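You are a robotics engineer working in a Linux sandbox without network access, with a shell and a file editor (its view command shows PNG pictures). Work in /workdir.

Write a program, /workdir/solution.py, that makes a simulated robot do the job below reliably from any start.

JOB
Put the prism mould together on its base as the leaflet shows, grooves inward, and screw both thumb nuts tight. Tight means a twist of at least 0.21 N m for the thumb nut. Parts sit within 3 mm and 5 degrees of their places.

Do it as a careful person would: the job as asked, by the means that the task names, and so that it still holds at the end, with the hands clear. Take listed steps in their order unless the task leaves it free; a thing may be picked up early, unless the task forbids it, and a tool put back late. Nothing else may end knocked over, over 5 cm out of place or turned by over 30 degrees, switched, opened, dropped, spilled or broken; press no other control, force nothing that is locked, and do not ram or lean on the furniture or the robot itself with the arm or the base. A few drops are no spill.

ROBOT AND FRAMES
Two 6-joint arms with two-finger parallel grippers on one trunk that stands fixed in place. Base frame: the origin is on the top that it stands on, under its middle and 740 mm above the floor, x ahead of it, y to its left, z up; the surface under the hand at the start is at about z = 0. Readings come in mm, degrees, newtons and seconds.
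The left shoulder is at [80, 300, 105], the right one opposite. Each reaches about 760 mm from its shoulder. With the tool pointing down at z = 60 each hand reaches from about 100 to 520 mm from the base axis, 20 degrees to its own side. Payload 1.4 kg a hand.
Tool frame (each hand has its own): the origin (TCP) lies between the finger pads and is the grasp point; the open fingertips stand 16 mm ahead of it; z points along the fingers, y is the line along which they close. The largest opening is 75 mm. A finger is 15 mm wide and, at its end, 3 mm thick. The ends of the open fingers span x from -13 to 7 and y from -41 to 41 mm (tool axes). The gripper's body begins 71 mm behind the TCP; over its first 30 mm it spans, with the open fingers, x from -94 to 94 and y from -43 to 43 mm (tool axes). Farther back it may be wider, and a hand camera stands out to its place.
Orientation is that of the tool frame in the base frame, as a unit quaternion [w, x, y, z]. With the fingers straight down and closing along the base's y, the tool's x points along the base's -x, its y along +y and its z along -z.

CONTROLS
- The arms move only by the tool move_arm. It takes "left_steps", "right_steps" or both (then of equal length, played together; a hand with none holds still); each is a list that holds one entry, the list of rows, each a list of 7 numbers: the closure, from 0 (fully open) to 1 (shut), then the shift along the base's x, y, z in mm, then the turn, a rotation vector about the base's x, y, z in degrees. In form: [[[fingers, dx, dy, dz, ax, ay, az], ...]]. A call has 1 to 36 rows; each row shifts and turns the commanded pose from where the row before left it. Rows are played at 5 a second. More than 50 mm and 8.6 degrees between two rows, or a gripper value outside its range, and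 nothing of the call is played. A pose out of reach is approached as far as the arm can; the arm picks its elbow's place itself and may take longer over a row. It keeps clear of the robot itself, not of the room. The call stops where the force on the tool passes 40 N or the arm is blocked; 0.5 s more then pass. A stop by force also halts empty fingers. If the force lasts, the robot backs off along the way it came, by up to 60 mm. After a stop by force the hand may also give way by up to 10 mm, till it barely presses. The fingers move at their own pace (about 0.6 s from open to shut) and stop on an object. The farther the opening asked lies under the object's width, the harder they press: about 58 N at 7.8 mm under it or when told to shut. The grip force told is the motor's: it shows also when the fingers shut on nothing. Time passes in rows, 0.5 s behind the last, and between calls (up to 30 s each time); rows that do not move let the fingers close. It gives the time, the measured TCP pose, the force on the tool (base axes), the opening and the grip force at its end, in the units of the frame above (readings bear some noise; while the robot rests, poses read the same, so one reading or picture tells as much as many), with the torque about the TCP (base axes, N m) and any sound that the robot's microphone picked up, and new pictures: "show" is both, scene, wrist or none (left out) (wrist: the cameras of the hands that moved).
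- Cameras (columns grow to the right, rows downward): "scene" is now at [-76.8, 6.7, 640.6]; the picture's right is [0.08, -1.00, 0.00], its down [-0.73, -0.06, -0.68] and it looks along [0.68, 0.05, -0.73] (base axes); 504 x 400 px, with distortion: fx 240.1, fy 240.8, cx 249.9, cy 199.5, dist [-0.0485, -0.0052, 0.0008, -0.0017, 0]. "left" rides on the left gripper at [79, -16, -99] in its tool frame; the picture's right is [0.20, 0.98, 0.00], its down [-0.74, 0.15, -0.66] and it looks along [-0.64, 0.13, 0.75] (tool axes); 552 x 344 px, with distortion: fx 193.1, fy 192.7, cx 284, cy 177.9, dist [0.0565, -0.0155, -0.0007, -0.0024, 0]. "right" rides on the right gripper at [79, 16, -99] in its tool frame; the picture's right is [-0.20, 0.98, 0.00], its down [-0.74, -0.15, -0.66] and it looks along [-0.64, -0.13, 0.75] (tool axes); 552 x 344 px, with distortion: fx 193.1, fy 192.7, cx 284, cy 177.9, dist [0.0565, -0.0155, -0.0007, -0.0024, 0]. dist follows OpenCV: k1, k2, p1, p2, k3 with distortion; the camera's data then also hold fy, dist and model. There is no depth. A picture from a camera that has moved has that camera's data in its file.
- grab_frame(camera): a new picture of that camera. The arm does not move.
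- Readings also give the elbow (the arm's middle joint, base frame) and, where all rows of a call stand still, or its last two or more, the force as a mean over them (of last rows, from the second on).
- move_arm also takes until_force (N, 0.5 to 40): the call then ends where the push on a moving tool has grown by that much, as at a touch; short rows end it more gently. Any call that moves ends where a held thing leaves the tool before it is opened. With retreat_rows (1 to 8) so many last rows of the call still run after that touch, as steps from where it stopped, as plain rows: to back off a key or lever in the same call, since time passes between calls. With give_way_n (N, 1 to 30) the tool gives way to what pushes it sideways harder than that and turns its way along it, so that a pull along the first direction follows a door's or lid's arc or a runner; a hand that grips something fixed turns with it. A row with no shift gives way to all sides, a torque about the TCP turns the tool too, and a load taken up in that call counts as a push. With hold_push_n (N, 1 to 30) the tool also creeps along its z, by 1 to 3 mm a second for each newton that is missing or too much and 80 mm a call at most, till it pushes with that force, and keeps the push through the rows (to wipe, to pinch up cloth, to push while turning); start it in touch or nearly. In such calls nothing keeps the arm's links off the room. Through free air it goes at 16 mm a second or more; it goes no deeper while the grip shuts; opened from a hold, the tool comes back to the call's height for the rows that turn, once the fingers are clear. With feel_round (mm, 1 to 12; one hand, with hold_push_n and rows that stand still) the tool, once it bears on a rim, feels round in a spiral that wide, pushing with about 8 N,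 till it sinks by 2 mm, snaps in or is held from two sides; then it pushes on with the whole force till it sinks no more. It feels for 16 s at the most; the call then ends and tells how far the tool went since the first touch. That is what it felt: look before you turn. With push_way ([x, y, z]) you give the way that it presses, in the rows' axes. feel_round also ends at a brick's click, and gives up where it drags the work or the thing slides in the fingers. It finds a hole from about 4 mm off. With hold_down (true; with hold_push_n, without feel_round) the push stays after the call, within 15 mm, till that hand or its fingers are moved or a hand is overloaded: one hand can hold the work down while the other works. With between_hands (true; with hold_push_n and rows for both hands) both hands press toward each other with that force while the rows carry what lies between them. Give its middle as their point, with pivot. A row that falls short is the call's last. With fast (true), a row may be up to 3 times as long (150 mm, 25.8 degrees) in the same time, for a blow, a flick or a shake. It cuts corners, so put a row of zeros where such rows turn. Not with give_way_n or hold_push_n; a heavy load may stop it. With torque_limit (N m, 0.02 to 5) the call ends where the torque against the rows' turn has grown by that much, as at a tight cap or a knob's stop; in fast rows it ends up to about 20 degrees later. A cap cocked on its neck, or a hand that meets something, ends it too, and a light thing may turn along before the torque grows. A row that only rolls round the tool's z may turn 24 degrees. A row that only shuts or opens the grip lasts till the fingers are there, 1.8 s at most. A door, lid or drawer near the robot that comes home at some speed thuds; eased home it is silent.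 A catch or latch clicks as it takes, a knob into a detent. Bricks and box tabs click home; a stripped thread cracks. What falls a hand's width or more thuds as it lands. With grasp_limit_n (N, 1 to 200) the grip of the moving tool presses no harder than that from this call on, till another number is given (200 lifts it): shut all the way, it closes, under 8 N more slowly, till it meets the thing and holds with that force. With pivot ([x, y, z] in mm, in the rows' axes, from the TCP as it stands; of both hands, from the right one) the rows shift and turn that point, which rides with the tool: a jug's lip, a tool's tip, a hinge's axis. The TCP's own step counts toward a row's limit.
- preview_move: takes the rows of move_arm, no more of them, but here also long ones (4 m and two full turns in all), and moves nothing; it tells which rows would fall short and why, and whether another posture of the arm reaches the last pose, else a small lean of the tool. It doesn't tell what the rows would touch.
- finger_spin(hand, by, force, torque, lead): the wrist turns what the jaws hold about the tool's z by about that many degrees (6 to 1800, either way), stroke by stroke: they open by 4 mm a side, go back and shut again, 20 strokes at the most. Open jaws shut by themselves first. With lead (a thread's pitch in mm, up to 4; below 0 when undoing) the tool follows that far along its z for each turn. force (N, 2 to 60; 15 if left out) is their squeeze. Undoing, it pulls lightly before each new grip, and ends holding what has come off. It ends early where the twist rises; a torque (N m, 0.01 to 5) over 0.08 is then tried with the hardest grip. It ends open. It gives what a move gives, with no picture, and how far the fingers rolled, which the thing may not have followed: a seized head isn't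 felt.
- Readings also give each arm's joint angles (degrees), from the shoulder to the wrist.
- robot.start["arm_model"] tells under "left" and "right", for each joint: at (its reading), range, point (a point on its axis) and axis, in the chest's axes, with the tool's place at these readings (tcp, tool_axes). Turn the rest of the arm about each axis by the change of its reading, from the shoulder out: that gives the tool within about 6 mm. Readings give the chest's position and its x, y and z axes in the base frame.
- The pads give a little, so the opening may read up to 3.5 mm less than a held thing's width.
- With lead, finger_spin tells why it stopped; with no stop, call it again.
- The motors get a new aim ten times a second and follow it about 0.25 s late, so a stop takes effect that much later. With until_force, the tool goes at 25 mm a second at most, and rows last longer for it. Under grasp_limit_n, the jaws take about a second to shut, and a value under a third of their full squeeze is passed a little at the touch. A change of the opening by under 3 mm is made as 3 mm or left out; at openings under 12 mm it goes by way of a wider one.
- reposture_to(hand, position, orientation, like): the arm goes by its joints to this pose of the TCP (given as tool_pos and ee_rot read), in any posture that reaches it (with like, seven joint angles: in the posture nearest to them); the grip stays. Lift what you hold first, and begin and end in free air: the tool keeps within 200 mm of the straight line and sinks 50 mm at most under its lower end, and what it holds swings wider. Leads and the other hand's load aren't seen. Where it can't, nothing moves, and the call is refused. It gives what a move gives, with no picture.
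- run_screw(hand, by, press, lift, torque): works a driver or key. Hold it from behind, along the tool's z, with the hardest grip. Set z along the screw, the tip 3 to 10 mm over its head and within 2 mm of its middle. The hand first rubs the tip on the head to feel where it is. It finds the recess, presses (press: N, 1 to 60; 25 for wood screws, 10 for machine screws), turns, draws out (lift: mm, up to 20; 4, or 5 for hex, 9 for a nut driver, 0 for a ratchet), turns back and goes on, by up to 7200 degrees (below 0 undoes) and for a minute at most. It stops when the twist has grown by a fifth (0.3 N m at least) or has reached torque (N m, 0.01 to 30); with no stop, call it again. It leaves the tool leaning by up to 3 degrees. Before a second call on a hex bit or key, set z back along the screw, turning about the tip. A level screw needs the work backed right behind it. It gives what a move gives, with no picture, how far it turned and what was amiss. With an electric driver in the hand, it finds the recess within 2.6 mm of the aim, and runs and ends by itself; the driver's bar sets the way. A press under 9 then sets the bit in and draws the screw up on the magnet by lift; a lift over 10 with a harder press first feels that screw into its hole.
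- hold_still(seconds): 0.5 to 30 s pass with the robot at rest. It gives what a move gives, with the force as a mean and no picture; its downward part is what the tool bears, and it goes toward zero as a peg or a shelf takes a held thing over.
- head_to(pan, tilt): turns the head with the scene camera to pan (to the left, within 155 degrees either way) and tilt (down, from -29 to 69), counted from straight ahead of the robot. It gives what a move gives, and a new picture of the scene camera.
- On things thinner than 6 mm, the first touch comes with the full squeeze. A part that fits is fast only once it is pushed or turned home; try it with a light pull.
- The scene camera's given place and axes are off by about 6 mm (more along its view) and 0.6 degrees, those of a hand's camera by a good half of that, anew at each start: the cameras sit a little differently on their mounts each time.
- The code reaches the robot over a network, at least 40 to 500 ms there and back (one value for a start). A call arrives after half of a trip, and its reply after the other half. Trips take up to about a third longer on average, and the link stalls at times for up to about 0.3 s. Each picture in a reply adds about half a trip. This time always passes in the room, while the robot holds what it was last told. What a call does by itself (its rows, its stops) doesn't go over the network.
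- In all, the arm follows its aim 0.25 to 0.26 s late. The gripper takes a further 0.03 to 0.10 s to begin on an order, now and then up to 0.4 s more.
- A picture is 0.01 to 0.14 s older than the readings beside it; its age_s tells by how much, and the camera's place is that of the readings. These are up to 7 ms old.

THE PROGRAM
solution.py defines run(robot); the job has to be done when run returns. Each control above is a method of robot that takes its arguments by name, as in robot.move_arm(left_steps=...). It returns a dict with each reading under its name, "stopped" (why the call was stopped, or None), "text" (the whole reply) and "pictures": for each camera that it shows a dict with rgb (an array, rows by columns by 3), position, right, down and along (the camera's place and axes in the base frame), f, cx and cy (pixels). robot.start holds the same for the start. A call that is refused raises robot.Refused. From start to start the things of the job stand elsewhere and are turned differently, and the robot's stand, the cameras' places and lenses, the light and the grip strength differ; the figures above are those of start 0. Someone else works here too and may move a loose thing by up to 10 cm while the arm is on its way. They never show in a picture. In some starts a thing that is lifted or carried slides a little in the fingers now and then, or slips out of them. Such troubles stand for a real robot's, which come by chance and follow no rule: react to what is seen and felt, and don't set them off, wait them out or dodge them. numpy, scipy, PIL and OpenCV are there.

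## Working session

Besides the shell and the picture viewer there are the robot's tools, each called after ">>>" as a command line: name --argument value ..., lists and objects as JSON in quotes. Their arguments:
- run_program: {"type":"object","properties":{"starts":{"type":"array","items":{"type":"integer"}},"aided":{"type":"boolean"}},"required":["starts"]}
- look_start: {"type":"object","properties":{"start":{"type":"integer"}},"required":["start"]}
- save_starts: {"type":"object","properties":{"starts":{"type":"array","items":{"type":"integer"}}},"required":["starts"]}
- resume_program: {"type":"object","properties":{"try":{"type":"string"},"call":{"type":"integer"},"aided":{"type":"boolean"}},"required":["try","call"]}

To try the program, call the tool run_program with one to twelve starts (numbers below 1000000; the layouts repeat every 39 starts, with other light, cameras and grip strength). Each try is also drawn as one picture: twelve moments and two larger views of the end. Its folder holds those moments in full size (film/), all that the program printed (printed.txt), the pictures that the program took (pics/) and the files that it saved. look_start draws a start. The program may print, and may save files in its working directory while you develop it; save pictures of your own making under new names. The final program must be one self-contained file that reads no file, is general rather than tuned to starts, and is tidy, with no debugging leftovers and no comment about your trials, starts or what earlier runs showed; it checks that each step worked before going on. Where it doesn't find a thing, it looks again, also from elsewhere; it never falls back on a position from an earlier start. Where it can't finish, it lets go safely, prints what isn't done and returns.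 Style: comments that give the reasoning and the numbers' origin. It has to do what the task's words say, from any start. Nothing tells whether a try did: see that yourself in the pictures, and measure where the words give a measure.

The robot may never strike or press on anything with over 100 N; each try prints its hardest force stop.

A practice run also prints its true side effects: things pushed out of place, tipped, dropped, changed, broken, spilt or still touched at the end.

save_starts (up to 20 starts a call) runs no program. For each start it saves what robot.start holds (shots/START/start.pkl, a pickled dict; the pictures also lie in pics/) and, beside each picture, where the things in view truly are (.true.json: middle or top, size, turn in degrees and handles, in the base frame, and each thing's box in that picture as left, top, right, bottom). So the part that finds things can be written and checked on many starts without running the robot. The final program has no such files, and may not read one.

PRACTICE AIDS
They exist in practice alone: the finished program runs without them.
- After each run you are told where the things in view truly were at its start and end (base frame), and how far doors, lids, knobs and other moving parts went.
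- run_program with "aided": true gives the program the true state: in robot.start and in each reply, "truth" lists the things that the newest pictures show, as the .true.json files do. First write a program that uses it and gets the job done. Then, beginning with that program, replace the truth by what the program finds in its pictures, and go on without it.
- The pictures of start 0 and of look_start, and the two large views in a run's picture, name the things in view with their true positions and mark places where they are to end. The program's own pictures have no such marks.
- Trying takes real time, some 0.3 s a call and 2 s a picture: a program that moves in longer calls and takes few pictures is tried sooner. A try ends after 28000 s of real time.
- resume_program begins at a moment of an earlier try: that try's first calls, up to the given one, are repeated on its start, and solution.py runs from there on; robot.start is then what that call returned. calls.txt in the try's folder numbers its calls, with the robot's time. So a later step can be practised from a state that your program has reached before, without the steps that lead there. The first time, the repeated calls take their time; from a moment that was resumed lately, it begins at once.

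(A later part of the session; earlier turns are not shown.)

```bash
cd /workdir; cat src/c_vision.py src/ca_search.py
```

```text
# ---------------------------------------------------------------------------- the filter

class Belief:
    """Mean and covariance of everything that is not known exactly."""

    def __init__(self):
        self.x, self.P = np.zeros(0), np.zeros((0, 0))

    def add(self, sigmas):
        n, k = len(self.x), len(sigmas)
        self.x, self.P = np.r_[self.x, np.zeros(k)], np.pad(self.P, (0, k))
        self.loosen(slice(n, n + k), sigmas)
        return slice(n, n + k)

    def loosen(self, slot, sigmas, keep=1.0):
        """Keeps that share of what is known about `slot` and adds new doubt."""
        self.x[slot] *= keep
        self.P[slot, :] *= keep
        self.P[:, slot] *= keep
        self.P[slot, slot] += np.diag(np.square(sigmas))

    def posterior(self, H, weight, value):
        """Mean and covariance if H @ (x - self.x) were measured as `value`."""
        HW = H.T * weight
        P = np.linalg.solve(np.eye(len(self.x)) + self.P @ (HW @ H), self.P)
        return self.x + P @ (HW @ value), (P + P.T) / 2


class Thing:
    """A part or camera with an uncertain pose in its parent: the world (None), a hand or the base."""

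    def __init__(self, belief, kind, anchor, sigmas, parent=None, shape=None):
        self.belief, self.kind, self.anchor, self.parent = belief, kind, anchor, parent
        self.own_shape = shape
        self.slot = belief.add(sigmas)
        self.match, self.marks = 0.0, 0     # how well and with how many points the last picture showed it

    def frame(self, x):
        """Its pose in the world for state x, and how that moves with x (as a twist at the origin)."""
        above, G = self.parent.frame(x) if self.parent else (np.eye(4), np.zeros((6, len(x))))
        T = above @ nudge(self.anchor, x[self.slot])
        G[:, self.slot] += twist_map(T[:3, 3], above[:3, :3])
        return T, G

    @property
    def pose(self):
        return self.frame(self.belief.x)[0]

    @property
    def shape(self):
        return self.own_shape or SHAPES[self.kind]

    @property
    def local(self):
        return nudge(self.anchor, self.belief.x[self.slot])

    def put(self, anchor, sigmas, parent=None):
        """Forgets the old pose for a new one."""
        self.anchor, self.parent = anchor, parent
        self.belief.loosen(self.slot, sigmas, keep=0)

    def hand_over(self, parent, sigmas):
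        """Lets it ride with a new parent from here on, keeping what is known of their relation."""
        b = self.belief
        T, G = self.frame(b.x)
        above, G_above = parent.frame(b.x) if parent else (np.eye(4), 0)
        F = np.eye(len(b.x))
        F[self.slot] = inv(twist_map(T[:3, 3], above[:3, :3])) @ (G - G_above)
        b.P, b.x[self.slot] = F @ b.P @ F.T, 0
        self.anchor, self.parent = inv(above) @ T, parent
        b.loosen(self.slot, sigmas)

    def constrain(self, local, sigmas):
        """Tells the filter that contact holds it at this pose in its parent, to within `sigmas`."""
        b = self.belief
        b.x, b.P = b.posterior(np.eye(len(b.x))[self.slot], np.power(sigmas, -2.0), step_between(self.local, local))


# ---------------------------------------------------------------------------- matching edges

def hidden_by(boxes, eye, points):
    """Which points lie behind one of the boxes (shrunk a little, so that their own edges show)."""
    rays = points - eye
    rays = 1 / np.where(np.abs(rays) < 1e-9, 1e-9, rays)[:, None]
    t0, t1 = (boxes[:, 0] + 0.45 - eye) * rays, (boxes[:, 1] - 0.45 - eye) * rays
    enter, leave = np.minimum(t0, t1).max(2), np.maximum(t0, t1).min(2)
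    return ((enter < leave) & (enter < 1) & (leave > 0)).any(1)


def channels_of(rgb):
    r, g, b = cv2.split(cv2.GaussianBlur(rgb.astype(np.float32), (0, 0), 0.5))
    return np.dstack([(r + g + b) / 3, 2 * g - r - b, b - r])


def edge_strength(gradient, change, other=0.35):
    """The expected change counts in full; any other change counts less, since light varies."""
    size = norm(gradient, axis=-1)
    return np.where(change.any(-1), np.maximum((gradient * change).sum(-1), other * size), size)


class EdgeMaps(dict):
    """By (sector, *change): a map, 0 to 1, of the edges whose normal points into that sixteenth of the circle."""

    def __init__(self, channels, blocked, other=0.35):
        smooth = cv2.GaussianBlur(channels, (0, 0), 0.8)
        self.du, self.dv, self.blocked = cv2.Sobel(smooth, -1, 1, 0) / 4, cv2.Sobel(smooth, -1, 0, 1) / 4, blocked
        self.other = other

    def __missing__(self, key):
        sector, *change = key
        c, s = np.float32([np.cos(sector * np.pi / 8), np.sin(sector * np.pi / 8)])
        across, along = c * self.du + s * self.dv, c * self.dv - s * self.du
        clear = np.maximum(edge_strength(across, np.float32(change), self.other) - norm(along, axis=2), 0)
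        self[key] = cv2.dilate(clear ** 2 / (clear ** 2 + 50) * (self.blocked == 0), np.ones((3, 3)))
        return self[key]


def sectors(normals):
    return np.round(np.arctan2(normals[:, 1], normals[:, 0]) / (np.pi / 8)).astype(int) % 16


class Marks:
    """The edge points that a picture should show: owner, edge, world point, pixel, normal, change."""

    def __init__(self, **columns):
        self.__dict__.update(columns)

    def __len__(self):
        return len(self.owner)

    def only(self, which):
        return Marks(**{name: column[which] for name, column in vars(self).items()})


Fit = namedtuple('Fit', 'x P marks trust score')


class View:
    """One picture, with the camera that took it and the things that may be in it."""

    def __init__(self, picture, camera, things):
        self.camera, self.things, self.belief = camera, things, camera.belief
        self.focal = np.array([picture['f'], picture['fy']])
        self.centre = np.array([picture['cx'], picture['cy']]) - 0.5    # pixel centres are integers here
        self.dist = picture['dist']
        self.rgb = picture['rgb']
        self.channels = channels_of(self.rgb)
        self.blocked = np.zeros(self.rgb.shape[:2], np.uint8)
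        self.maps = EdgeMaps(self.channels, self.blocked)

    def project(self, points):
        """Pixels of points in camera axes; those far outside the lens model land off the picture."""
        depth = np.maximum(points[..., 2], 1e-3)
        x, y = points[..., 0] / depth, points[..., 1] / depth
        k1, k2, p1, p2, _ = self.dist
        r = np.minimum(x * x + y * y, 3.6)
        gain = 1 + r * (k1 + r * k2)
        u, v = x * gain + 2 * p1 * x * y + p2 * (r + 2 * x * x), y * gain + p1 * (r + 2 * y * y) + 2 * p2 * x * y
        return np.clip(np.stack([u, v], -1), -20, 20) * self.focal + self.centre

    def block(self, points, margin):
        """Leaves out the part of the picture that a convex piece (in camera axes) covers."""
        outline = cv2.convexHull(self.project(points).round().astype(np.int32))
        cv2.fillConvexPoly(self.blocked, outline, 1)
        cv2.polylines(self.blocked, [outline], True, 1, 2 * margin + 1)

    def free(self, pixels):
        height, width = self.blocked.shape
        u, v = np.moveaxis(pixels.round().astype(int), -1, 0)
        inside = (u > 3) & (u < width - 4) & (v > 4) & (v < height - 4)
        return inside & (self.blocked[v.clip(0, height - 1), u.clip(0, width - 1)] == 0)

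    def marks(self, wanted, x, spacing=3.0):
        """The visible edge points of the wanted things for state x, about `spacing` pixels apart."""
        eye = self.camera.frame(x)[0]
        poses = {thing: thing.frame(x)[0] for thing in {*self.things, *wanted}}
        columns = []
        for i, thing in enumerate(wanted):
            s, T = thing.shape, inv(eye) @ poses[thing]
            sight = inv(T)[:3, 3] - s.point
            side = np.cross(s.along, sight)
            side /= norm(side, axis=1, keepdims=True) + 1e-9
            level = np.cross(side, s.along) / norm(s.along, axis=1, keepdims=True)
            sine = np.minimum(np.abs(s.radius) / ((sight * level).sum(1) + 1e-9), 0.99)[:, None]
            point = s.point + s.radius[:, None] * side * np.sqrt(1 - sine ** 2) + np.abs(s.radius)[:, None] * sine * level
            pixel = self.project(carry(T, point))
            along = self.project(carry(T, point + s.along)) - pixel
            length = norm(along, axis=1) + 1e-9
            normal = along[:, ::-1] * (-1, 1) / length[:, None]
            normal[((self.project(carry(T, point + 0.1 * s.inward)) - pixel) * normal).sum(1) < 0] *= -1
            keep = ~s.face.any(1) | ((s.face * sight).sum(1) > 0.05 * norm(sight, axis=1))
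            keep &= np.arange(len(pixel)) * 0.618 % 1 < length / spacing      # thins them out evenly
            if thing.kind != 'fingers':
                keep &= self.free(pixel)
            # Edges against the floor have shadows and mirror images beside them.
            slack = np.hypot(0.2, (s.slack + 0.25 * ~s.change.any(1) * (s.radius == 0)) * self.focal[0] / norm(sight, axis=1))
            columns.append([c[keep] for c in (np.full(len(pixel), i), s.edge + 1000 * i,
                                              carry(poses[thing], point), pixel, normal, s.change, slack)])
        m = Marks(**dict(zip(('owner', 'edge', 'point', 'pixel', 'normal', 'change', 'slack'),
                             map(np.concatenate, zip(*columns)))))
        for thing in self.things:
            back = inv(poses[thing])
            m = m.only(~hidden_by(thing.shape.boxes, carry(back, eye[:3, 3]), carry(back, m.point)))
        return m

    def slopes(self, wanted, m, x):
        """How far each mark moves along its normal, in pixels, per unit of the state."""
        eye, G_eye = self.camera.frame(x)
        g = np.stack([((self.project(carry(inv(eye), m.point + 0.01 * e)) - m.pixel) * m.normal).sum(1) / 0.01
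                      for e in np.eye(3)], 1)
        rows, H = np.c_[g, np.cross(m.point, g) * RAD], np.zeros((len(m), len(x)))
        for i, thing in enumerate(wanted):
            H[m.owner == i] = rows[m.owner == i] @ (thing.frame(x)[1] - G_eye)
        return H

    def edges(self, m, reach):
        """Offsets and strengths of the four clearest edges along each mark's normal."""
        offsets = np.arange(-reach - 1.5, reach + 1.6, 0.5)
        profile = 0
        for k in (-1, 0, 1):
            at = m.pixel[:, None] + offsets[:, None] * m.normal[:, None] + k * (m.normal[:, None, ::-1] * (-1, 1))
            profile += cv2.remap(self.channels, at.astype(np.float32), None, cv2.INTER_CUBIC,
                                 borderMode=cv2.BORDER_REPLICATE) / 3
        g = edge_strength((profile[:, 4:] + profile[:, 3:-1] - profile[:, 1:-3] - profile[:, :-4]) / 3,
                          m.change[:, None])
        before, here, after = g[:, :-2], g[:, 1:-1], g[:, 2:]
        peak = np.where((here > before) & (here >= after) & (here > 2), here, 0)
        where = offsets[3:-3] + np.clip(0.25 * (before - after) / np.minimum(before - 2 * here + after, -1e-6), -1, 1)
        best = np.argsort(-peak, 1)[:, :4]
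        return np.take_along_axis(where, best, 1), np.take_along_axis(peak, best, 1)

    def fit(self, wanted, x, reaches):
        """Pulls the things' edges onto the picture's, from ever closer, starting at state x."""
        b = self.belief
        expected = len(self.marks(wanted, b.x))
        for reach in reaches:
            m = self.marks(wanted, x)
            if not len(m):
                return Fit(b.x, b.P, m, np.zeros(0), 0.0)
            H, start, each = self.slopes(wanted, m, x), x, np.arange(len(m))
            offset, strength = self.edges(m, reach)
            merit = strength ** 2 / (strength ** 2 + 25) * (strength / (strength.max(1, keepdims=True) + 1e-6)) ** 0.7
            for width in (reach / 2, reach / 3, reach / 3.5):
                score = merit * np.exp(-0.5 * ((offset - (H @ (x - start))[:, None]) / width) ** 2)
                pick = score.argmax(1)
                trust = score[each, pick] / (score[each, pick] + 0.1)
                # A point is good to 0.3 px, but a whole edge can be off by its slack, however long it is.
                weight = trust / (0.3 ** 2 + m.slack ** 2 * np.bincount(m.edge, trust)[m.edge]) / max(1, width) ** 2
                value = offset[each, pick] + H @ (start - b.x)
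                x, P = b.posterior(H, weight, value)
        moved = H @ (x - b.x)
        surprise = moved * weight @ (value - moved)     # the squared distance from the belief, in its sigmas
        # A state gains nothing by bringing more edges into sight.
        return Fit(x, P, m, trust, (trust - 0.3).mean() * min(len(m), expected) - 0.25 * surprise)

    def guesses(self, group, count):
        """States to start a fit from: the best of a grid over what is most in doubt. Also that doubt in pixels."""
        b = self.belief
        m = self.marks(group, b.x)
        m = m.only(slice(None, None, 1 + len(m) // 250))
        if len(m) < 8:
            return [b.x], 0.0
        values, vectors = np.linalg.eigh(b.P)
        root = vectors * np.sqrt(np.maximum(values, 0))
        slopes = self.slopes(group, m, b.x) @ root
        ways = np.linalg.svd(slopes, full_matrices=False)[2][:4]
        # Sliding along a bar moves only a few marks, so the spread is taken from those that move most.
        spread = np.percentile(np.abs(slopes @ ways.T), 92, axis=0) + 1e-6
        if spread.max() < 1.2:
            return [b.x], spread.max()
        pitch = 2.0
        while np.prod(2 * (3 * spread // pitch) + 1) > 12000:
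            pitch *= 1.15
        grid = np.array(list(itertools.product(*(np.arange(-n, n + 1) for n in 3 * spread // pitch))))
        grid = grid[norm(grid * pitch / spread, axis=1) < 3.6]
        steps = grid * pitch / spread @ ways @ root.T

        eye, G_eye = self.camera.frame(b.x)
        pivot = m.point.mean(0)
        move = steps @ (inv(twist_map(pivot)) @ (group[0].frame(b.x)[1] - G_eye)).T
        moved = (m.point - pivot) @ turn(move[:, 3:]).transpose(0, 2, 1) + pivot + move[:, None, :3]
        u, v = np.moveaxis(self.project(carry(inv(eye), moved)).round().astype(int), -1, 0)
        u, v = u.clip(0, self.rgb.shape[1] - 1), v.clip(0, self.rgb.shape[0] - 1)
        sector = sectors(m.normal)
        groups, group = np.unique(np.c_[np.where(m.change.any(1), sector, sector % 8), m.change], axis=0, return_inverse=True)
        score = np.zeros(len(steps))
        for k, key in enumerate(groups):
            near = cv2.GaussianBlur(self.maps[tuple(key)], (0, 0), 0.7 * pitch)
            score += near[v[:, group.ravel() == k], u[:, group.ravel() == k]].sum(1)
        chosen = []
        for _ in range(count):
            chosen.append(score.argmax())
            score[np.abs(grid - grid[chosen[-1]]).max(1) < 2.5] = -1
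        return [b.x + steps[k] for k in dict.fromkeys(chosen)], spread.max()

    def best_fit(self, group):
        starts, doubt = self.guesses(group, 5)
        reaches = (8, 5, 3, 2) if doubt > 12 else (5, 3, 2) if doubt > 1.2 else (3, 2)
        best = max((self.fit(group, x, reaches) for x in starts), key=lambda fit: fit.score)
        while doubt > 1.2:      # edges that were out of reach at first may be caught from there
            again = self.fit(group, best.x, reaches)
            if again.score < best.score + 2:
                break
            best = again
        return best

    def face(self, thing):
        """Turns a thing end for end if it fits the picture better that way; gives whether it did."""
        anchor = thing.anchor
        score = self.best_fit([thing]).score
        thing.anchor = anchor @ upright(yaw=180)
        other = self.best_fit([thing]).score
        print('      face', round(score, 1), round(other, 1))
        if other <= score:
            thing.anchor = anchor
        return other > score

    def correct(self, groups, jolts=(), enough=0.45):
        """Corrects the belief by the groups of things whose edges are found; gives the things in these.

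        A group moves with its first thing. `jolts` tells, for such things as may have been pushed or
        have slid, by how much that might be.
        """
        b, found = self.belief, []
        x, P = b.x.copy(), b.P.copy()
        # Which edge is which gets settled group by group, best seen first; then all count together.
        for group in sorted(groups, key=lambda g: -len(self.marks(g, x)) * (1 + 3 * (g[0].kind == 'base'))):
            first = group[0]
            fit, jolt = self.best_fit(group), np.zeros(6)
            if first in jolts:
                calm = b.P.copy()
                b.loosen(first.slot, jolts[first])
                other, b.P = self.best_fit(group), calm
                if other.score > fit.score + 3 + 0.02 * len(fit.marks):
                    print('      jolt', first.kind, other.x[first.slot] - b.x[first.slot], round(fit.score, 1), round(other.score, 1))
                    fit, jolt = other, jolts[first]
            for i, thing in enumerate(group):
                trust = fit.trust[fit.marks.owner == i]
                thing.marks, thing.match = len(trust), trust.sum() / max(len(trust), 1)
            if len(fit.marks) >= 12 and fit.trust.mean() > enough:
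                found += group
                b.x, b.P = fit.x.copy(), fit.P.copy()
                P[first.slot, first.slot] += np.diag(np.square(jolt))
        start, b.x, b.P = b.x, x, P
        if found:
            b.x, b.P = self.fit(found, start, (2.5, 2))[:2]
        return found


# ---------------------------------------------------------------------------- finding parts

# A part's top as pictures show it: the change across its rim, the score that its rim gets at least,
# and, as logarithms of ratios to the table's green, its least brightness and its range of red over blue.
Looks = namedtuple('Looks', 'count change score brightness tint')
LOOKS = {
    'base': Looks(1, (0, -2, 0), 0.55, -0.45, (-0.12, 0.12)),
    'hopper': Looks(1, (1, 0, 1), 0.6, -0.6, (-0.9, -0.25)),
    'plate': Looks(2, (0.7, 0, -0.7), 0.7, -0.45, (0.13, 0.4)),
    'wall': Looks(4, (0.7, 0, 0), 0.78, -0.1, (-0.15, 0.13)),
    'fallen wall': Looks(0, (0.7, 0, 0), 0.55, -0.3, (-0.15, 0.13)),
    'nut': Looks(2, (0.5, 0, -0.7), 0.7, -0.5, (0.45, 1.5)),
    'collar': Looks(2, (0.5, 0, 0), 0.8, 0.25, (-0.15, 0.2)),
}


class Search:
    """Looks all over the table, in one view, for parts whose places are unknown."""
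    CELL = 2.0
    X, Y = np.meshgrid(np.arange(20, 540, CELL), np.arange(-560, 580, CELL))     # what the arms can reach

    def __init__(self, view):
        self.view = view
        rgb, free = self.plan(0)
        r, g, b = (rgb[free] + 1.0).T
        self.table = np.median(rgb[free][(g * g > 1.22 * r * b) & (g > 60)], 0)

    def cover(self, things):
        """What a known part fills in the picture is no other part.

        Others may stand on the base, but from as low as a hand its rim would pass for a wall.
        """
        for thing in things:
            for box in thing.shape.boxes[int(thing.kind == 'base' and self.view.camera.parent is None):]:
                self.view.block(carry(inv(self.view.camera.pose) @ thing.pose, corners(*box.T)), 1)

    def sample(self, points):
        """The picture's colours at a grid of world points, and which of these points are in view."""
        pixels = self.view.project(carry(inv(self.view.camera.pose), points))
        return cv2.remap(self.view.rgb, pixels.astype(np.float32), None, cv2.INTER_LINEAR), self.view.free(pixels)

    def plan(self, height):
        """The picture as it would be from straight above, if all things were that high."""
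        return self.sample(np.dstack([self.X, self.Y, np.full_like(self.X, height)]))

    def compare(self, rgb):
        """Brightness and tint (see LOOKS) of colours, and whether they are about as green as the table."""
        r, g, b = np.moveaxis(np.log((rgb + 1.0) / self.table), -1, 0)
        return (r + g + b) / 3, r - b, (2 * g - r - b > -0.12) & (np.abs(r - b) < 0.3)

    def around(self, shape, T, inset):
        """Compares the colours at a distance inside the rim of a part's top (negative: outside)."""
        return self.compare(self.sample(carry(T, shape.point[shape.top] + inset * shape.inward[shape.top])[None])[0])

    def outlines(self, shape, change):
        """Yields the scores and poses at which the rim of a shape's top shows in the plan, best first."""
        rim = shape.top[::1 + len(shape.top) // 70]
        points, reach = shape.point[rim], norm(shape.point[rim, :2], axis=1).max()
        rgb, free = self.plan(points[0, 2] + TRAY_FLOOR / 2)
        maps, pad = EdgeMaps(channels_of(rgb), ~free, other=0), int(reach / self.CELL) + 2
        # What is hidden counts as a third of an edge, so a part may be hidden in part but not wholly.
        maps = [np.pad(np.where(free, maps[(sector, *change)], 0.33), pad) for sector in range(16)]
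        best, yaws = np.zeros((2, *free.shape))
        for yaw in np.arange(0, shape.period, 5 / reach / RAD):     # steps that move its ends by 5 mm
            R, score = turn((0, 0, yaw)), 0
            for (u, v, _), k in zip(np.round(points @ R.T / self.CELL).astype(int) + pad, sectors(shape.inward[rim] @ R.T)):
                score += maps[k][v:v + free.shape[0], u:u + free.shape[1]]
            yaws[score > best], best = yaw, np.maximum(score, best)
        smooth = cv2.GaussianBlur(best, (0, 0), 1)       # has its peaks in the middle of flat tops
        while True:
            k = np.unravel_index(smooth.argmax(), smooth.shape)
            T = upright(self.X[k], self.Y[k], TRAY_FLOOR / 2, yaws[k])
            yield best[k] / len(rim), T
            away = np.abs(carry(inv(T), np.dstack([self.X, self.Y, self.X])))[..., :2]
            smooth[(away < np.abs(points[:, :2]).max(0) + 10).all(2)] = 0

    def find(self, kind):
        """Yields the poses of parts of this kind, the clearest first, on the table or in a tray."""
        shape, looks = SHAPES[kind], LOOKS[kind]
        for score, T in itertools.islice(self.outlines(shape, looks.change), 25):
            brightness, tint, _ = map(np.median, self.around(shape, T, 2.5))
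            beside, _, green = self.around(shape, T, -12)
            if (score > looks.score and brightness > looks.brightness and looks.tint[0] < tint < looks.tint[1]
                    and np.percentile(beside, 70) < 0.3):        # brighter than that is the leaflet's paper
                yield upright(*T[:2, 3], 0 if kind == 'base' or green.mean() > 0.6 else TRAY_FLOOR, yaw_of(T))

    def meeting_place(self):
        """A bare spot between the arms. Nearer than 130 mm to the mast, the robot won't let a hand go."""
        room = self.CELL * cv2.distanceTransform(cv2.medianBlur(np.uint8(self.compare(self.plan(0)[0])[2]), 5), cv2.DIST_L2, 3)
        worth = np.minimum(room, 40) - 0.3 * np.abs(self.X - 150) - 0.1 * np.abs(self.Y) - 99 * (self.X < 130)
        k = np.unravel_index(worth.argmax(), worth.shape)
        return upright(self.X[k], self.Y[k])
```

```bash
cd /workdir; cat src/d_arm.py; cat devrun.py; cat dev_stub.py; cat rl.py; cat tidy.py
```

```text
# ---------------------------------------------------------------------------- the arms

JOINTS = [0, 1, 3, 4, 5, 6]     # the third of the seven joint readings is a dummy
SHOULDER, ELBOW, WRIST = 1, 2, 3        # pitch joints; the wrist's limit bounds the reach with fingers down
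NO_LOAD = np.zeros(3), 0.0      # centre in tool axes, weight in newtons


class Arm:
    """One arm: where its tool truly is, and how to get it to a true pose in spite of its friction."""

    # Per joint, from comparing readings with pictures of the base.
    OFFSET = (0.8, 0.8, 1.2, 3.0, 3.0, 2.5)             # spread of the constant reading errors
    WANDER = np.array([0.05, 0.06, 0.08, 0.12, 0.12, 0.12])      # the part that changes with posture
    FLEX = np.array([0.47, 0.08, 0.02, 0.11, 0.08, 0.11])        # share of its lag that the reading doesn't show
    FRICTION = (0.55, 1.3, 1.1, 0.8, 0.85, 0.65)        # how far a moving joint trails its aim
    STICTION = np.array([0.15, 0.5, 0.4, 0.4, 0.25, 0.2])       # a shorter step may not break it loose
    COMPLIANCE = np.array([0.7, 0.7, 0.65, 7, 7.5, 7])  # degrees that it yields to a load of 1 N m

    def __init__(self, robot, name, belief):
        self.robot, self.name, self.belief = robot, name, belief
        start = robot.start
        model, chest = start['arm_model'][name], np.array(start['chest position'])
        self.home, self.range = np.array(model['at'])[JOINTS], np.array(model['range'])[JOINTS]
        self.points, self.axes = np.array(model['point'])[JOINTS] + chest, np.array(model['axis'])[JOINTS]
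        self.axes /= norm(self.axes, axis=1, keepdims=True)
        self.home_pose = pose(np.array(model['tcp']) + chest, turn(turn_vector(np.array(model['tool_axes']).T)))
        self.side = np.sign(self.points[0, 1])
        self.clockwise = np.sign(self.axes[5] @ self.home_pose[:3, 2])      # the sense of the last joint

        self.offset, self.shift = belief.add(self.OFFSET), belief.add((10, 10, 8))
        self.sag, self.flex = belief.add((0.4, 0.4, 0.4)), belief.add((0.05, 0.02, 0.02, 0.03, 0.03, 0.03))
        self.wander = belief.add(self.WANDER)

        self.reading = self.aim = self.read_joints(start)
        self.joints, self.lag = self.reading, np.zeros(6)
        self.opening, self.closure = start[name + '_grip_width'], 0.0
        self.held, self.load, self.idle_twist = None, NO_LOAD, 0.1
        # A joint rests anywhere in a band about its aim. Its middle and half width are learnt on the way.
        self.band = np.c_[np.zeros(6), self.FRICTION]
        self.band_doubt = np.tile(np.diag([0.2 ** 2, 0.2 ** 2]), (6, 1, 1))

        mount = inv(self.read_pose(start)) @ camera_pose(start['pictures'][name])
        self.camera = Thing(belief, 'camera', mount, (3.3, 2.2, 3.3, 0.3, 0.3, 0.3), self)
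        self.fingers = Thing(belief, 'fingers', np.eye(4), np.zeros(6), self, finger_shape(np.sign(mount[1, 3])))

    # ---- kinematics

    def forward(self, q):
        """Tool poses for a stack of joint angles, and their Jacobians at the tool."""
        q = np.atleast_2d(q)
        R, p = np.tile(np.eye(3), (len(q), 1, 1)), np.zeros((len(q), 3))
        points, axes = [], []
        for point, axis, angle in zip(self.points, self.axes, (q - self.home).T):
            points.append(R @ point + p)
            axes.append(R @ axis)
            R = R @ turn(np.outer(angle, axis))
            p = points[-1] - R @ point
        T = np.tile(np.eye(4), (len(q), 1, 1))
        T[:, :3, :3], T[:, :3, 3] = R @ self.home_pose[:3, :3], R @ self.home_pose[:3, 3] + p
        axes, levers = np.stack(axes, 2), T[:, :3, 3:] - np.stack(points, 2)
        return T, np.concatenate([np.cross(axes, levers, axis=1) * RAD, axes], 1)

    def guess(self, goals):
        """Rough joint angles with the elbow up and the wrist not flipped, as the arm stands at the start."""
        wrist = goals[:, :3, 3] - 165 * goals[:, :3, 2] - self.points[0]     # the last two axes meet 165 mm behind the tool
        pan = np.arctan2(wrist[:, 1], wrist[:, 0]) / RAD
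        rest = turn(np.outer(-pan, UP)) @ goals[:, :3, :3] @ self.home_pose[:3, :3].T
        q = np.tile(self.home, (len(goals), 1))
        q[:, 0] += pan * self.axes[0, 2]
        q[:, 3:] += Rotation.from_matrix(rest).as_euler('YXZ', degrees=True) * self.axes[(3, 4, 5), (1, 0, 2)]
        return q

    def inverse(self, goals, lean=False):
        """Joint angles for a stack of poses. With `lean`, the tool tilts where the wrist would hit its limit."""
        q = self.guess(goals)
        for _ in range(40):
            T, J = self.forward(q)
            error = np.c_[goals[:, :3, 3] - T[:, :3, 3], turn_vector(goals[:, :3, :3] @ T[:, :3, :3].transpose(0, 2, 1))]
            step = np.linalg.solve(J, error[..., None])[..., 0]
            if lean:
                way = np.linalg.solve(J, np.c_[np.zeros((len(q), 3)), J[:, 3:, WRIST]][..., None])[..., 0]
                excess = q[:, WRIST] + step[:, WRIST] - self.limits()[WRIST, 1] - self.errors(self.belief.x, q)[:, WRIST] + 0.5
                step -= way * (np.maximum(excess, 0) / way[:, WRIST])[:, None]
            q += step * np.minimum(1, 15 / (np.abs(step).max(1, keepdims=True) + 1e-9))
            if np.abs(step).max() < 2e-3:
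                break
        return q

    def limits(self):
        """The robot refuses aims within 2 degrees of a limit, and the aim runs ahead by the friction.

        The elbow stays bent by 30 degrees: nearer to straight, a millimetre of reach takes degrees of turn.
        """
        limits = self.range + (3.8, -3.8)
        limits[ELBOW, 0] = 30
        return limits

    def weight_levers(self, q):
        """Lever of the hand's weight about the three pitch joints, in units of 300 mm."""
        return self.forward(q)[1][:, 2, 1:4] / (300 * RAD)

    def errors(self, x, q):
        """True joint angles minus `joints`, for a stack of postures."""
        errors = np.tile(x[self.offset] + x[self.wander] + x[self.flex] * self.lag, (len(np.atleast_2d(q)), 1))
        errors[:, 1:4] += x[self.sag] * self.weight_levers(q)
        return errors

    def frame(self, x):
        """The tool's true pose for state x, and how that moves with x (see Thing.frame)."""
        (T,), (J,) = self.forward(self.joints + self.errors(x, self.joints))
        T[:3, 3] += x[self.shift]
        J, G = twist_map(T[:3, 3]) @ J, np.zeros((6, len(x)))
        G[:, self.offset] = G[:, self.wander] = J
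        G[:, self.flex], G[:, self.sag] = J * self.lag, J[:, 1:4] * self.weight_levers(self.joints)
        G[:3, self.shift] = np.eye(3)
        return T, G

    @property
    def pose(self):
        return self.frame(self.belief.x)[0]

    def joints_for(self, poses, lean=False):
        """The values of `joints` that put the tool truly at these poses."""
        x = self.belief.x
        q = self.inverse(pose(-x[self.shift]) @ np.array(poses), lean)
        q[:, 5] = (q[:, 5] + 180) % 360 - 180
        return q - self.errors(x, q)

    def poses_at(self, q):
        return pose(self.belief.x[self.shift]) @ self.forward(q + self.errors(self.belief.x, q))[0]

    def room(self, poses):
        """For each pose, how many degrees the joint nearest to its limit has left (negative: out of reach)."""
        q, limits = self.joints_for(poses), self.limits()
        room = np.minimum(q - limits[:, 0], limits[:, 1] - q).min(1)
        return np.where(norm((self.poses_at(q) - poses)[:, :3, 3], axis=1) < 1, room, -99)

    # ---- readings

    def read_pose(self, reply):
        w, *xyz = reply[self.name + '_ee_rot']
        return pose(reply[self.name + '_tool_pos'], Rotation.from_quat([*xyz, w]).as_matrix())

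    def read_joints(self, reply):
        """Joint readings come in steps of 0.1 degrees, 0.7 mm at the tool; the pose reading refines them."""
        q = np.array(reply[self.name + '_joint angles'])[JOINTS]
        (T,), (J,) = self.forward(q)
        return q + np.linalg.solve(J.T @ J + np.eye(6), J.T @ step_between(T, self.read_pose(reply)))

    def take_in(self, reply):
        self.reply, self.opening = reply, reply[self.name + '_grip_width']
        self.reading = self.read_joints(reply)
        lag = self.reading - self.aim
        joints = self.reading + self.FLEX * lag
        keep = np.exp(-norm(joints - self.joints) / 50)
        jolt = np.hypot(0.01, 0.06 * np.minimum(np.abs(lag - self.lag), 1))
        self.belief.loosen(self.wander, np.hypot(self.WANDER * np.sqrt(1 - keep ** 2), jolt), keep)
        self.band_doubt += np.diag([0.02 ** 2 + (1 - keep) * 0.15 ** 2, 0.01 ** 2 + (1 - keep) * 0.07 ** 2])
        self.joints, self.lag = joints, lag

    def middle(self, q):
        """For a stack of postures, how far from them the aim must lie to carry the load and push no way."""
        T, J = self.forward(q)
        centre, weight = self.load
        lift = J[:, 2] / RAD + np.cross(J[:, 3:].transpose(0, 2, 1), (T[:, :3, :3] @ centre)[:, None])[..., 2]
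        return self.band[:, 0] + self.COMPLIANCE * weight * lift / 1000

    def learn_band(self, heading, shortfall):
        """A joint that has just moved freely has stopped at the trailing edge of its band."""
        for j in np.flatnonzero(heading):
            h, P = np.array([1, heading[j]]), self.band_doubt[j]
            gain = P @ h / (h @ P @ h + 0.13 ** 2)
            self.band[j] += gain * np.clip(shortfall[j], -0.7, 0.7)
            self.band_doubt[j] = P - np.outer(gain, h @ P)

    # ---- moving

    def send(self, aims, rest=1, **options):
        """Plays joint aims as rows of move_arm. Gives False if a torque limit ended that early."""
        poses, rows = self.forward(np.array([self.aim, *aims]))[0], []
        for a, b in zip(poses, poses[1:]):
            step = step_between(a, b)
            n = int(max(norm(step[:3]) / 48, norm(step[3:]) / 8.3)) + 1      # a row may be 50 mm, 8.6 degrees
            rows += [[self.closure, *(step / n).tolist()]] * n
        rows += [[self.closure, 0, 0, 0, 0, 0, 0]] * rest
        for i in range(0, len(rows), 36):
            reply = self.robot.move_arm(**{self.name + '_steps': [rows[i:i + 36]]}, **options)
            stop = reply['stopped'] or 'out of reach' in reply['text'] and 'a pose was out of reach'
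            if stop:
                print('STOP', self.name, stop, reply[self.name + '_torque'], reply[self.name + '_joint angles'])
                self.find_aim(reply)
                if 'torque_limit' in options and 'torque' in stop:
                    return False
                raise Trouble(stop)
        self.aim = aims[-1] if len(aims) else self.aim
        self.take_in(reply)
        return True

    def find_aim(self, reply):
        """After a stop the robot's aim isn't known, so it is set anew to where the arm stands."""
        self.aim = (self.read_joints(reply) + self.band[:, 0]).clip(*(self.range + (2.5, -2.5)).T)
        T = self.forward(self.aim)[0][0]
        *xyz, w = Rotation.from_matrix(T[:3, :3]).as_quat().tolist()
        try:
            reply = self.robot.reposture_to(hand=self.name, position=T[:3, 3].tolist(), orientation=[w, *xyz],
                                            like=reply[self.name + '_joint angles'])
        except self.robot.Refused:      # the robot then aims at where it was stopped
            self.aim = self.read_joints(reply)
        self.take_in(reply)

    def follow(self, path, free=True, **options):
        """Leads the joints along `path`, aiming ahead of each by its friction.

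        A joint left at the edge of its band slips on later, so in `free` air the aim ends in the middle.
        """
        start = at = turned_at = self.joints
        heading, aims = np.zeros(6), []
        for q, middle in zip(path, self.middle(np.array(path))):
            way = np.where(np.abs(q - at) > 0.02, np.sign(q - at), 0)
            turned_at = np.where(way * heading < 0, at, turned_at)
            heading, at = np.where(way, way, heading), np.where(way, q, at)
            aims.append(at + middle + heading * self.band[:, 1])
        aims += [aims[-1]] + [at + middle] * free
        done = self.send(np.clip(aims, *(self.range + (2.2, -2.2)).T), rest=0, **options)
        if done and free:
            moved = np.abs(at - turned_at) > np.where(turned_at == start, self.STICTION, 0.45)
            self.learn_band(heading * moved, at - self.joints)
        self.last = at - start, at - self.joints
        return done

    def line(self, start, goal, speed):
        """Joint angles along a straight line between two true poses."""
        step = step_between(start, goal)
        return self.joints_for([nudge(start, step * u) for u in easing(max(norm(step[:3]), 4 * norm(step[3:])), speed)], True)

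    def swing(self, start, goal, speed):
        """Joint angles between two true poses, each joint turning evenly, so none passes its limit."""
        a, b = self.joints_for([start, goal], True)
        return a + np.outer(easing(np.max(np.abs(b - a) * (6, 6, 6, 4, 4, 4)), speed), b - a)

    def move(self, goal, speed=100.0, free=True):
        return self.follow(self.line(self.pose, goal, speed), free)

    def inch(self, goal, point, reach, hover, tolerance):
        """A short move after which `sink` would take `point` (tool axes) exactly where `goal` puts it.

        Friction makes every joint that is set moving stop about 0.1 degrees off, so only those are
        moved that gain more than they risk. `reach` is how far the load sticks out from the point.
        Gives False, without moving, if that is so within `tolerance` at about `hover` above the goal.
        """
        wanted, J = self.joints_for([goal], True)[0] - self.joints, self.jacobian(point)
        sideways = (J - np.outer(J[:, SHOULDER], J[2] / J[2, SHOULDER])) * np.c_[[1, 1, 0, 0.5, 0.5, 0.05 + reach * RAD]]
        best, lowest = np.zeros(6), norm(sideways @ wanted) ** 2
        if lowest > tolerance ** 2:
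            lowest = np.inf
            for chosen in map(np.array, itertools.product((False, True), repeat=6)):
                if chosen.any() and not chosen[SHOULDER]:
                    step = np.zeros(6)
                    step[chosen] = np.linalg.lstsq(sideways[:, chosen], sideways @ wanted, rcond=None)[0]
                    cost = norm(sideways @ (wanted - step)) ** 2 + norm(sideways * chosen * np.hypot(0.1, 0.04 * step)) ** 2
                    if cost < lowest and step[WRIST] <= max(self.limits()[WRIST, 1] - self.joints[WRIST], 0):
                        best, lowest = step, cost
        too_low = hover - J[2] @ (best - wanted)
        if abs(too_low) > 2:
            best[SHOULDER] = too_low / J[2, SHOULDER]
        if best.any():
            # A step too short to break a joint loose gets a run-up.
            run_up = self.joints - np.sign(best) * 0.5 * (np.abs(best) < self.STICTION)
            self.follow([run_up] * (2 if (run_up != self.joints).any() else 0) + [self.joints + best / 2, self.joints + best])
        return bool(best.any())

    def sink(self, point, depth):
        """Lowers `point` by the shoulder alone: however that joint sticks and slips, the way is the same."""
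        step = np.eye(6)[SHOULDER] * -depth / self.jacobian(point)[2, SHOULDER]
        self.follow(self.joints + np.outer((0.25, 0.5, 0.75, 1), step), free=False)

    def twist(self):
        """The clockwise torque, in N m, that the hand is read to exert about the vertical."""
        return self.reply[self.name + '_torque'][2]

    def jacobian(self, point):
        (T,), (J,) = self.forward(self.joints)
        return np.vstack([J[:3] + np.cross(J[3:].T, T[:3, :3] @ point).T * RAD, J[3:]])

    def picture(self):
        """A picture from the hand's camera, with readings of the same moment."""
        reply = self.robot.move_arm(show='wrist', **{self.name + '_steps': [[[self.closure, 0, 0, 0, 0, 0, 0]]]})
        self.take_in(reply)
        return reply['pictures'][self.name]

    def relax(self):
        """Moves the aim to the middle of the band, so that the arm neither creeps nor pushes."""
        self.send(self.joints + self.middle(self.joints), rest=0)

    def set_opening(self, opening, **options):
        self.closure = float(np.clip(1 - opening / FULL_OPENING, 0, 1))
        self.send([], rest=2, **options)


def camera_pose(picture):
    return pose(picture['position'], turn(turn_vector(np.c_[picture['right'], picture['down'], picture['along']])))



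def easing(length, speed):
    """Shares of a way, one for each row of 0.2 s, that start and end gently."""
    n = int(np.ceil(length / (0.2 * speed) * 1.3 + 0.01))
    u = np.arange(1, n + 1) / n
    return u - 0.5 * np.sin(2 * np.pi * u) / (2 * np.pi)
"""dev wrapper: logging, truth"""
import main, pickle, time, traceback, re, os, copy, sys, io, builtins
from main import *
from dv import *
LOG=[None]; OUT=[]
def log(*a):
    s=' '.join(map(str,a)); LOG[0].write(s+'\n'); LOG[0].flush()
    if re.match('Trouble|Not done|Traceback',s): builtins.print('c%d'%JOB[0].robot.n,s[:150] if s[:5]!='Trace' else s[-500:])
main.print=log
class Rec:
    def __init__(s,r): s._r=r; s.start=r.start; s.Refused=r.Refused; s.n=0; s.truth=r.start.get('truth'); s.t=0; s.log=[]
    def __getattr__(s,k):
        f=getattr(s._r,k)
        def g(**kw):
            r=f(**kw); s.n+=1; s.t=r.get('t',s.t)
            if r.get('truth'): s.truth=r['truth']
            s.log.append((k,kw,{a:b for a,b in r.items() if a!='pictures'}))
            t=[l for l in r['text'].split('\n') if not re.match(r'(t:|left_|right_|chest|head|left joints|right joints|picture|truth|stops so far)',l)]
            if t and k!='grab_frame': log('   TEXT',s.n,k,str(t)[:400])
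            return r
        return g
N=[0]; JOB=[None]
class P(pickle.Pickler):
    def persistent_id(s,o):
        if isinstance(o,Rec): return 'robot'
        if isinstance(o,Shape):
            for k,v in SHAPES.items():
                if v is o: return k
        if isinstance(o,dict) and 'rgb' in o and 'along' in o: return 'none'
class U(pickle.Unpickler):
    robot=None
    def persistent_load(s,k): return s.robot if k=='robot' else SHAPES.get(k)
def snapshot(job):
    f=io.BytesIO(); P(f).dump(job); return f.getvalue()
def restore(b,robot=None):
    u=U(io.BytesIO(b)); u.robot=robot; return u.load()
_correct=View.correct
def correct(self,groups,*a,**k):
    job=JOB[0]; wanted=[t for g in groups for t in g]
    if job is None: return _correct(self,groups,*a,**k)
    n=N[0]; N[0]+=1; arm=self.camera.parent; ix=lambda t: job.parts.index(t) if t in job.parts else -1
    pickle.dump(dict(job=snapshot(job),arm=arm and arm.name,ids=[[ix(t) for t in g] for g in groups],jolts={ix(t):j for t,j in dict((a and a[0]) or {}).items()},rgb=cv2.imencode('.png',self.rgb)[1],focal=self.focal,centre=self.centre,dist=self.dist,call=job.robot.n,truth=job.robot.truth),open('looks/%03d.pkl'%n,'wb'))
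    pre=self.camera.pose; f=_correct(self,groups,*a,**k); d=step_between(pre,self.camera.pose)
    if wanted:
        self.last=lastfit(self,wanted); cv2.imwrite('looks/%03d.jpg'%n,draw(self,2)[...,::-1],[1,90])
    log('    [%d c%d t%.0f %s] %s | %s'%(n,job.robot.n,job.robot.t,arm.name[0] if arm else 's',d.round(1),' '.join('%s%d:%.2f'%(t.kind[0].upper() if t.parent is arm else t.kind[0],t.marks,t.match) for t in wanted if t.marks>9)))
    return f
View.correct=correct
_persist=Job.persist; K=[0]
def persist(self,action):
    pickle.dump(dict(job=snapshot(self),call=self.robot.n),open('looks/step_%d.pkl'%K[0],'wb')); log('CALL',self.robot.n,'t',self.robot.t,'step',K[0]); K[0]+=1
    _persist(self,action)
    log('   truth',[t for t in truth_things(self.robot.truth or []) if t[0]=='base' or abs(t[2]-60)<150])
Job.persist=persist
def go(robot,body=None,resume=None):
    os.makedirs('looks',exist_ok=True); r=Rec(robot); t0=time.time(); LOG[0]=open('dev.txt','w')
    try:
        if resume:
            d=pickle.load(open(resume,'rb')); job=restore(d['job'],r); r.n=d['call']
        else: job=Job(r)
        JOB[0]=job; (body or Job.assemble)(job)
    except Exception: log(traceback.format_exc())
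    pickle.dump(r.log,open('log.pkl','wb'))
    log('real s',time.time()-t0,'cpu',time.process_time())
import sys; sys.path.insert(0,'/workdir')
import devrun
def run(robot): devrun.go(robot)
"""reload a look"""
import sys,pickle,glob,numpy as np
sys.path.insert(0,'/workdir')
import devrun, main; from main import *; from dv import *; from builtins import print
main.print=lambda *a:None
def load(run,k):
    d=pickle.load(open(f'runs/{run}/looks/%03d.pkl'%k,'rb')); job=devrun.restore(d['job'])
    arm=getattr(job,d['arm'])
    pic=dict(f=d['focal'][0],fy=d['focal'][1],cx=d['centre'][0]+.5,cy=d['centre'][1]+.5,dist=d['dist'],rgb=cv2.imdecode(d['rgb'],1))
    view=View(pic,arm.camera,job.things)
    for piece in gripper_pieces(arm.opening): view.block(carry(inv(arm.camera.local),piece),3)
    groups=[[job.parts[i] if i>=0 else arm.fingers for i in g] for g in d['ids']]
    jolts={job.parts[i]:j for i,j in d['jolts'].items()}
    return d,job,arm,view,groups,jolts
def crop(view,wanted,box,k=5):
    view.last=lastfit(view,wanted); im=draw(view,k); x0,y0,x1,y1=box
    return im[y0*k:y1*k,x0*k:x1*k]
import re
out=[]
for l in open('/workdir/main.py').read().split('\n'):
    s=l.strip()
    if s.startswith('print(') and not re.match(r"print\(f?'(Trouble|Not done|Done)",s):
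        if 'TIGHT' in s: out.append(l[:len(l)-len(l.lstrip())]+'self.end_stroke(arm, nut, start)')
        continue
    if s.startswith('self.last =') or s.endswith('# dev'): continue
    out.append(l)
t='\n'.join(out)
t=re.sub(r'\n{4,}','\n\n\n',t)
compile(t,'s','exec')
open('/workdir/solution.py','w').write(t)
```

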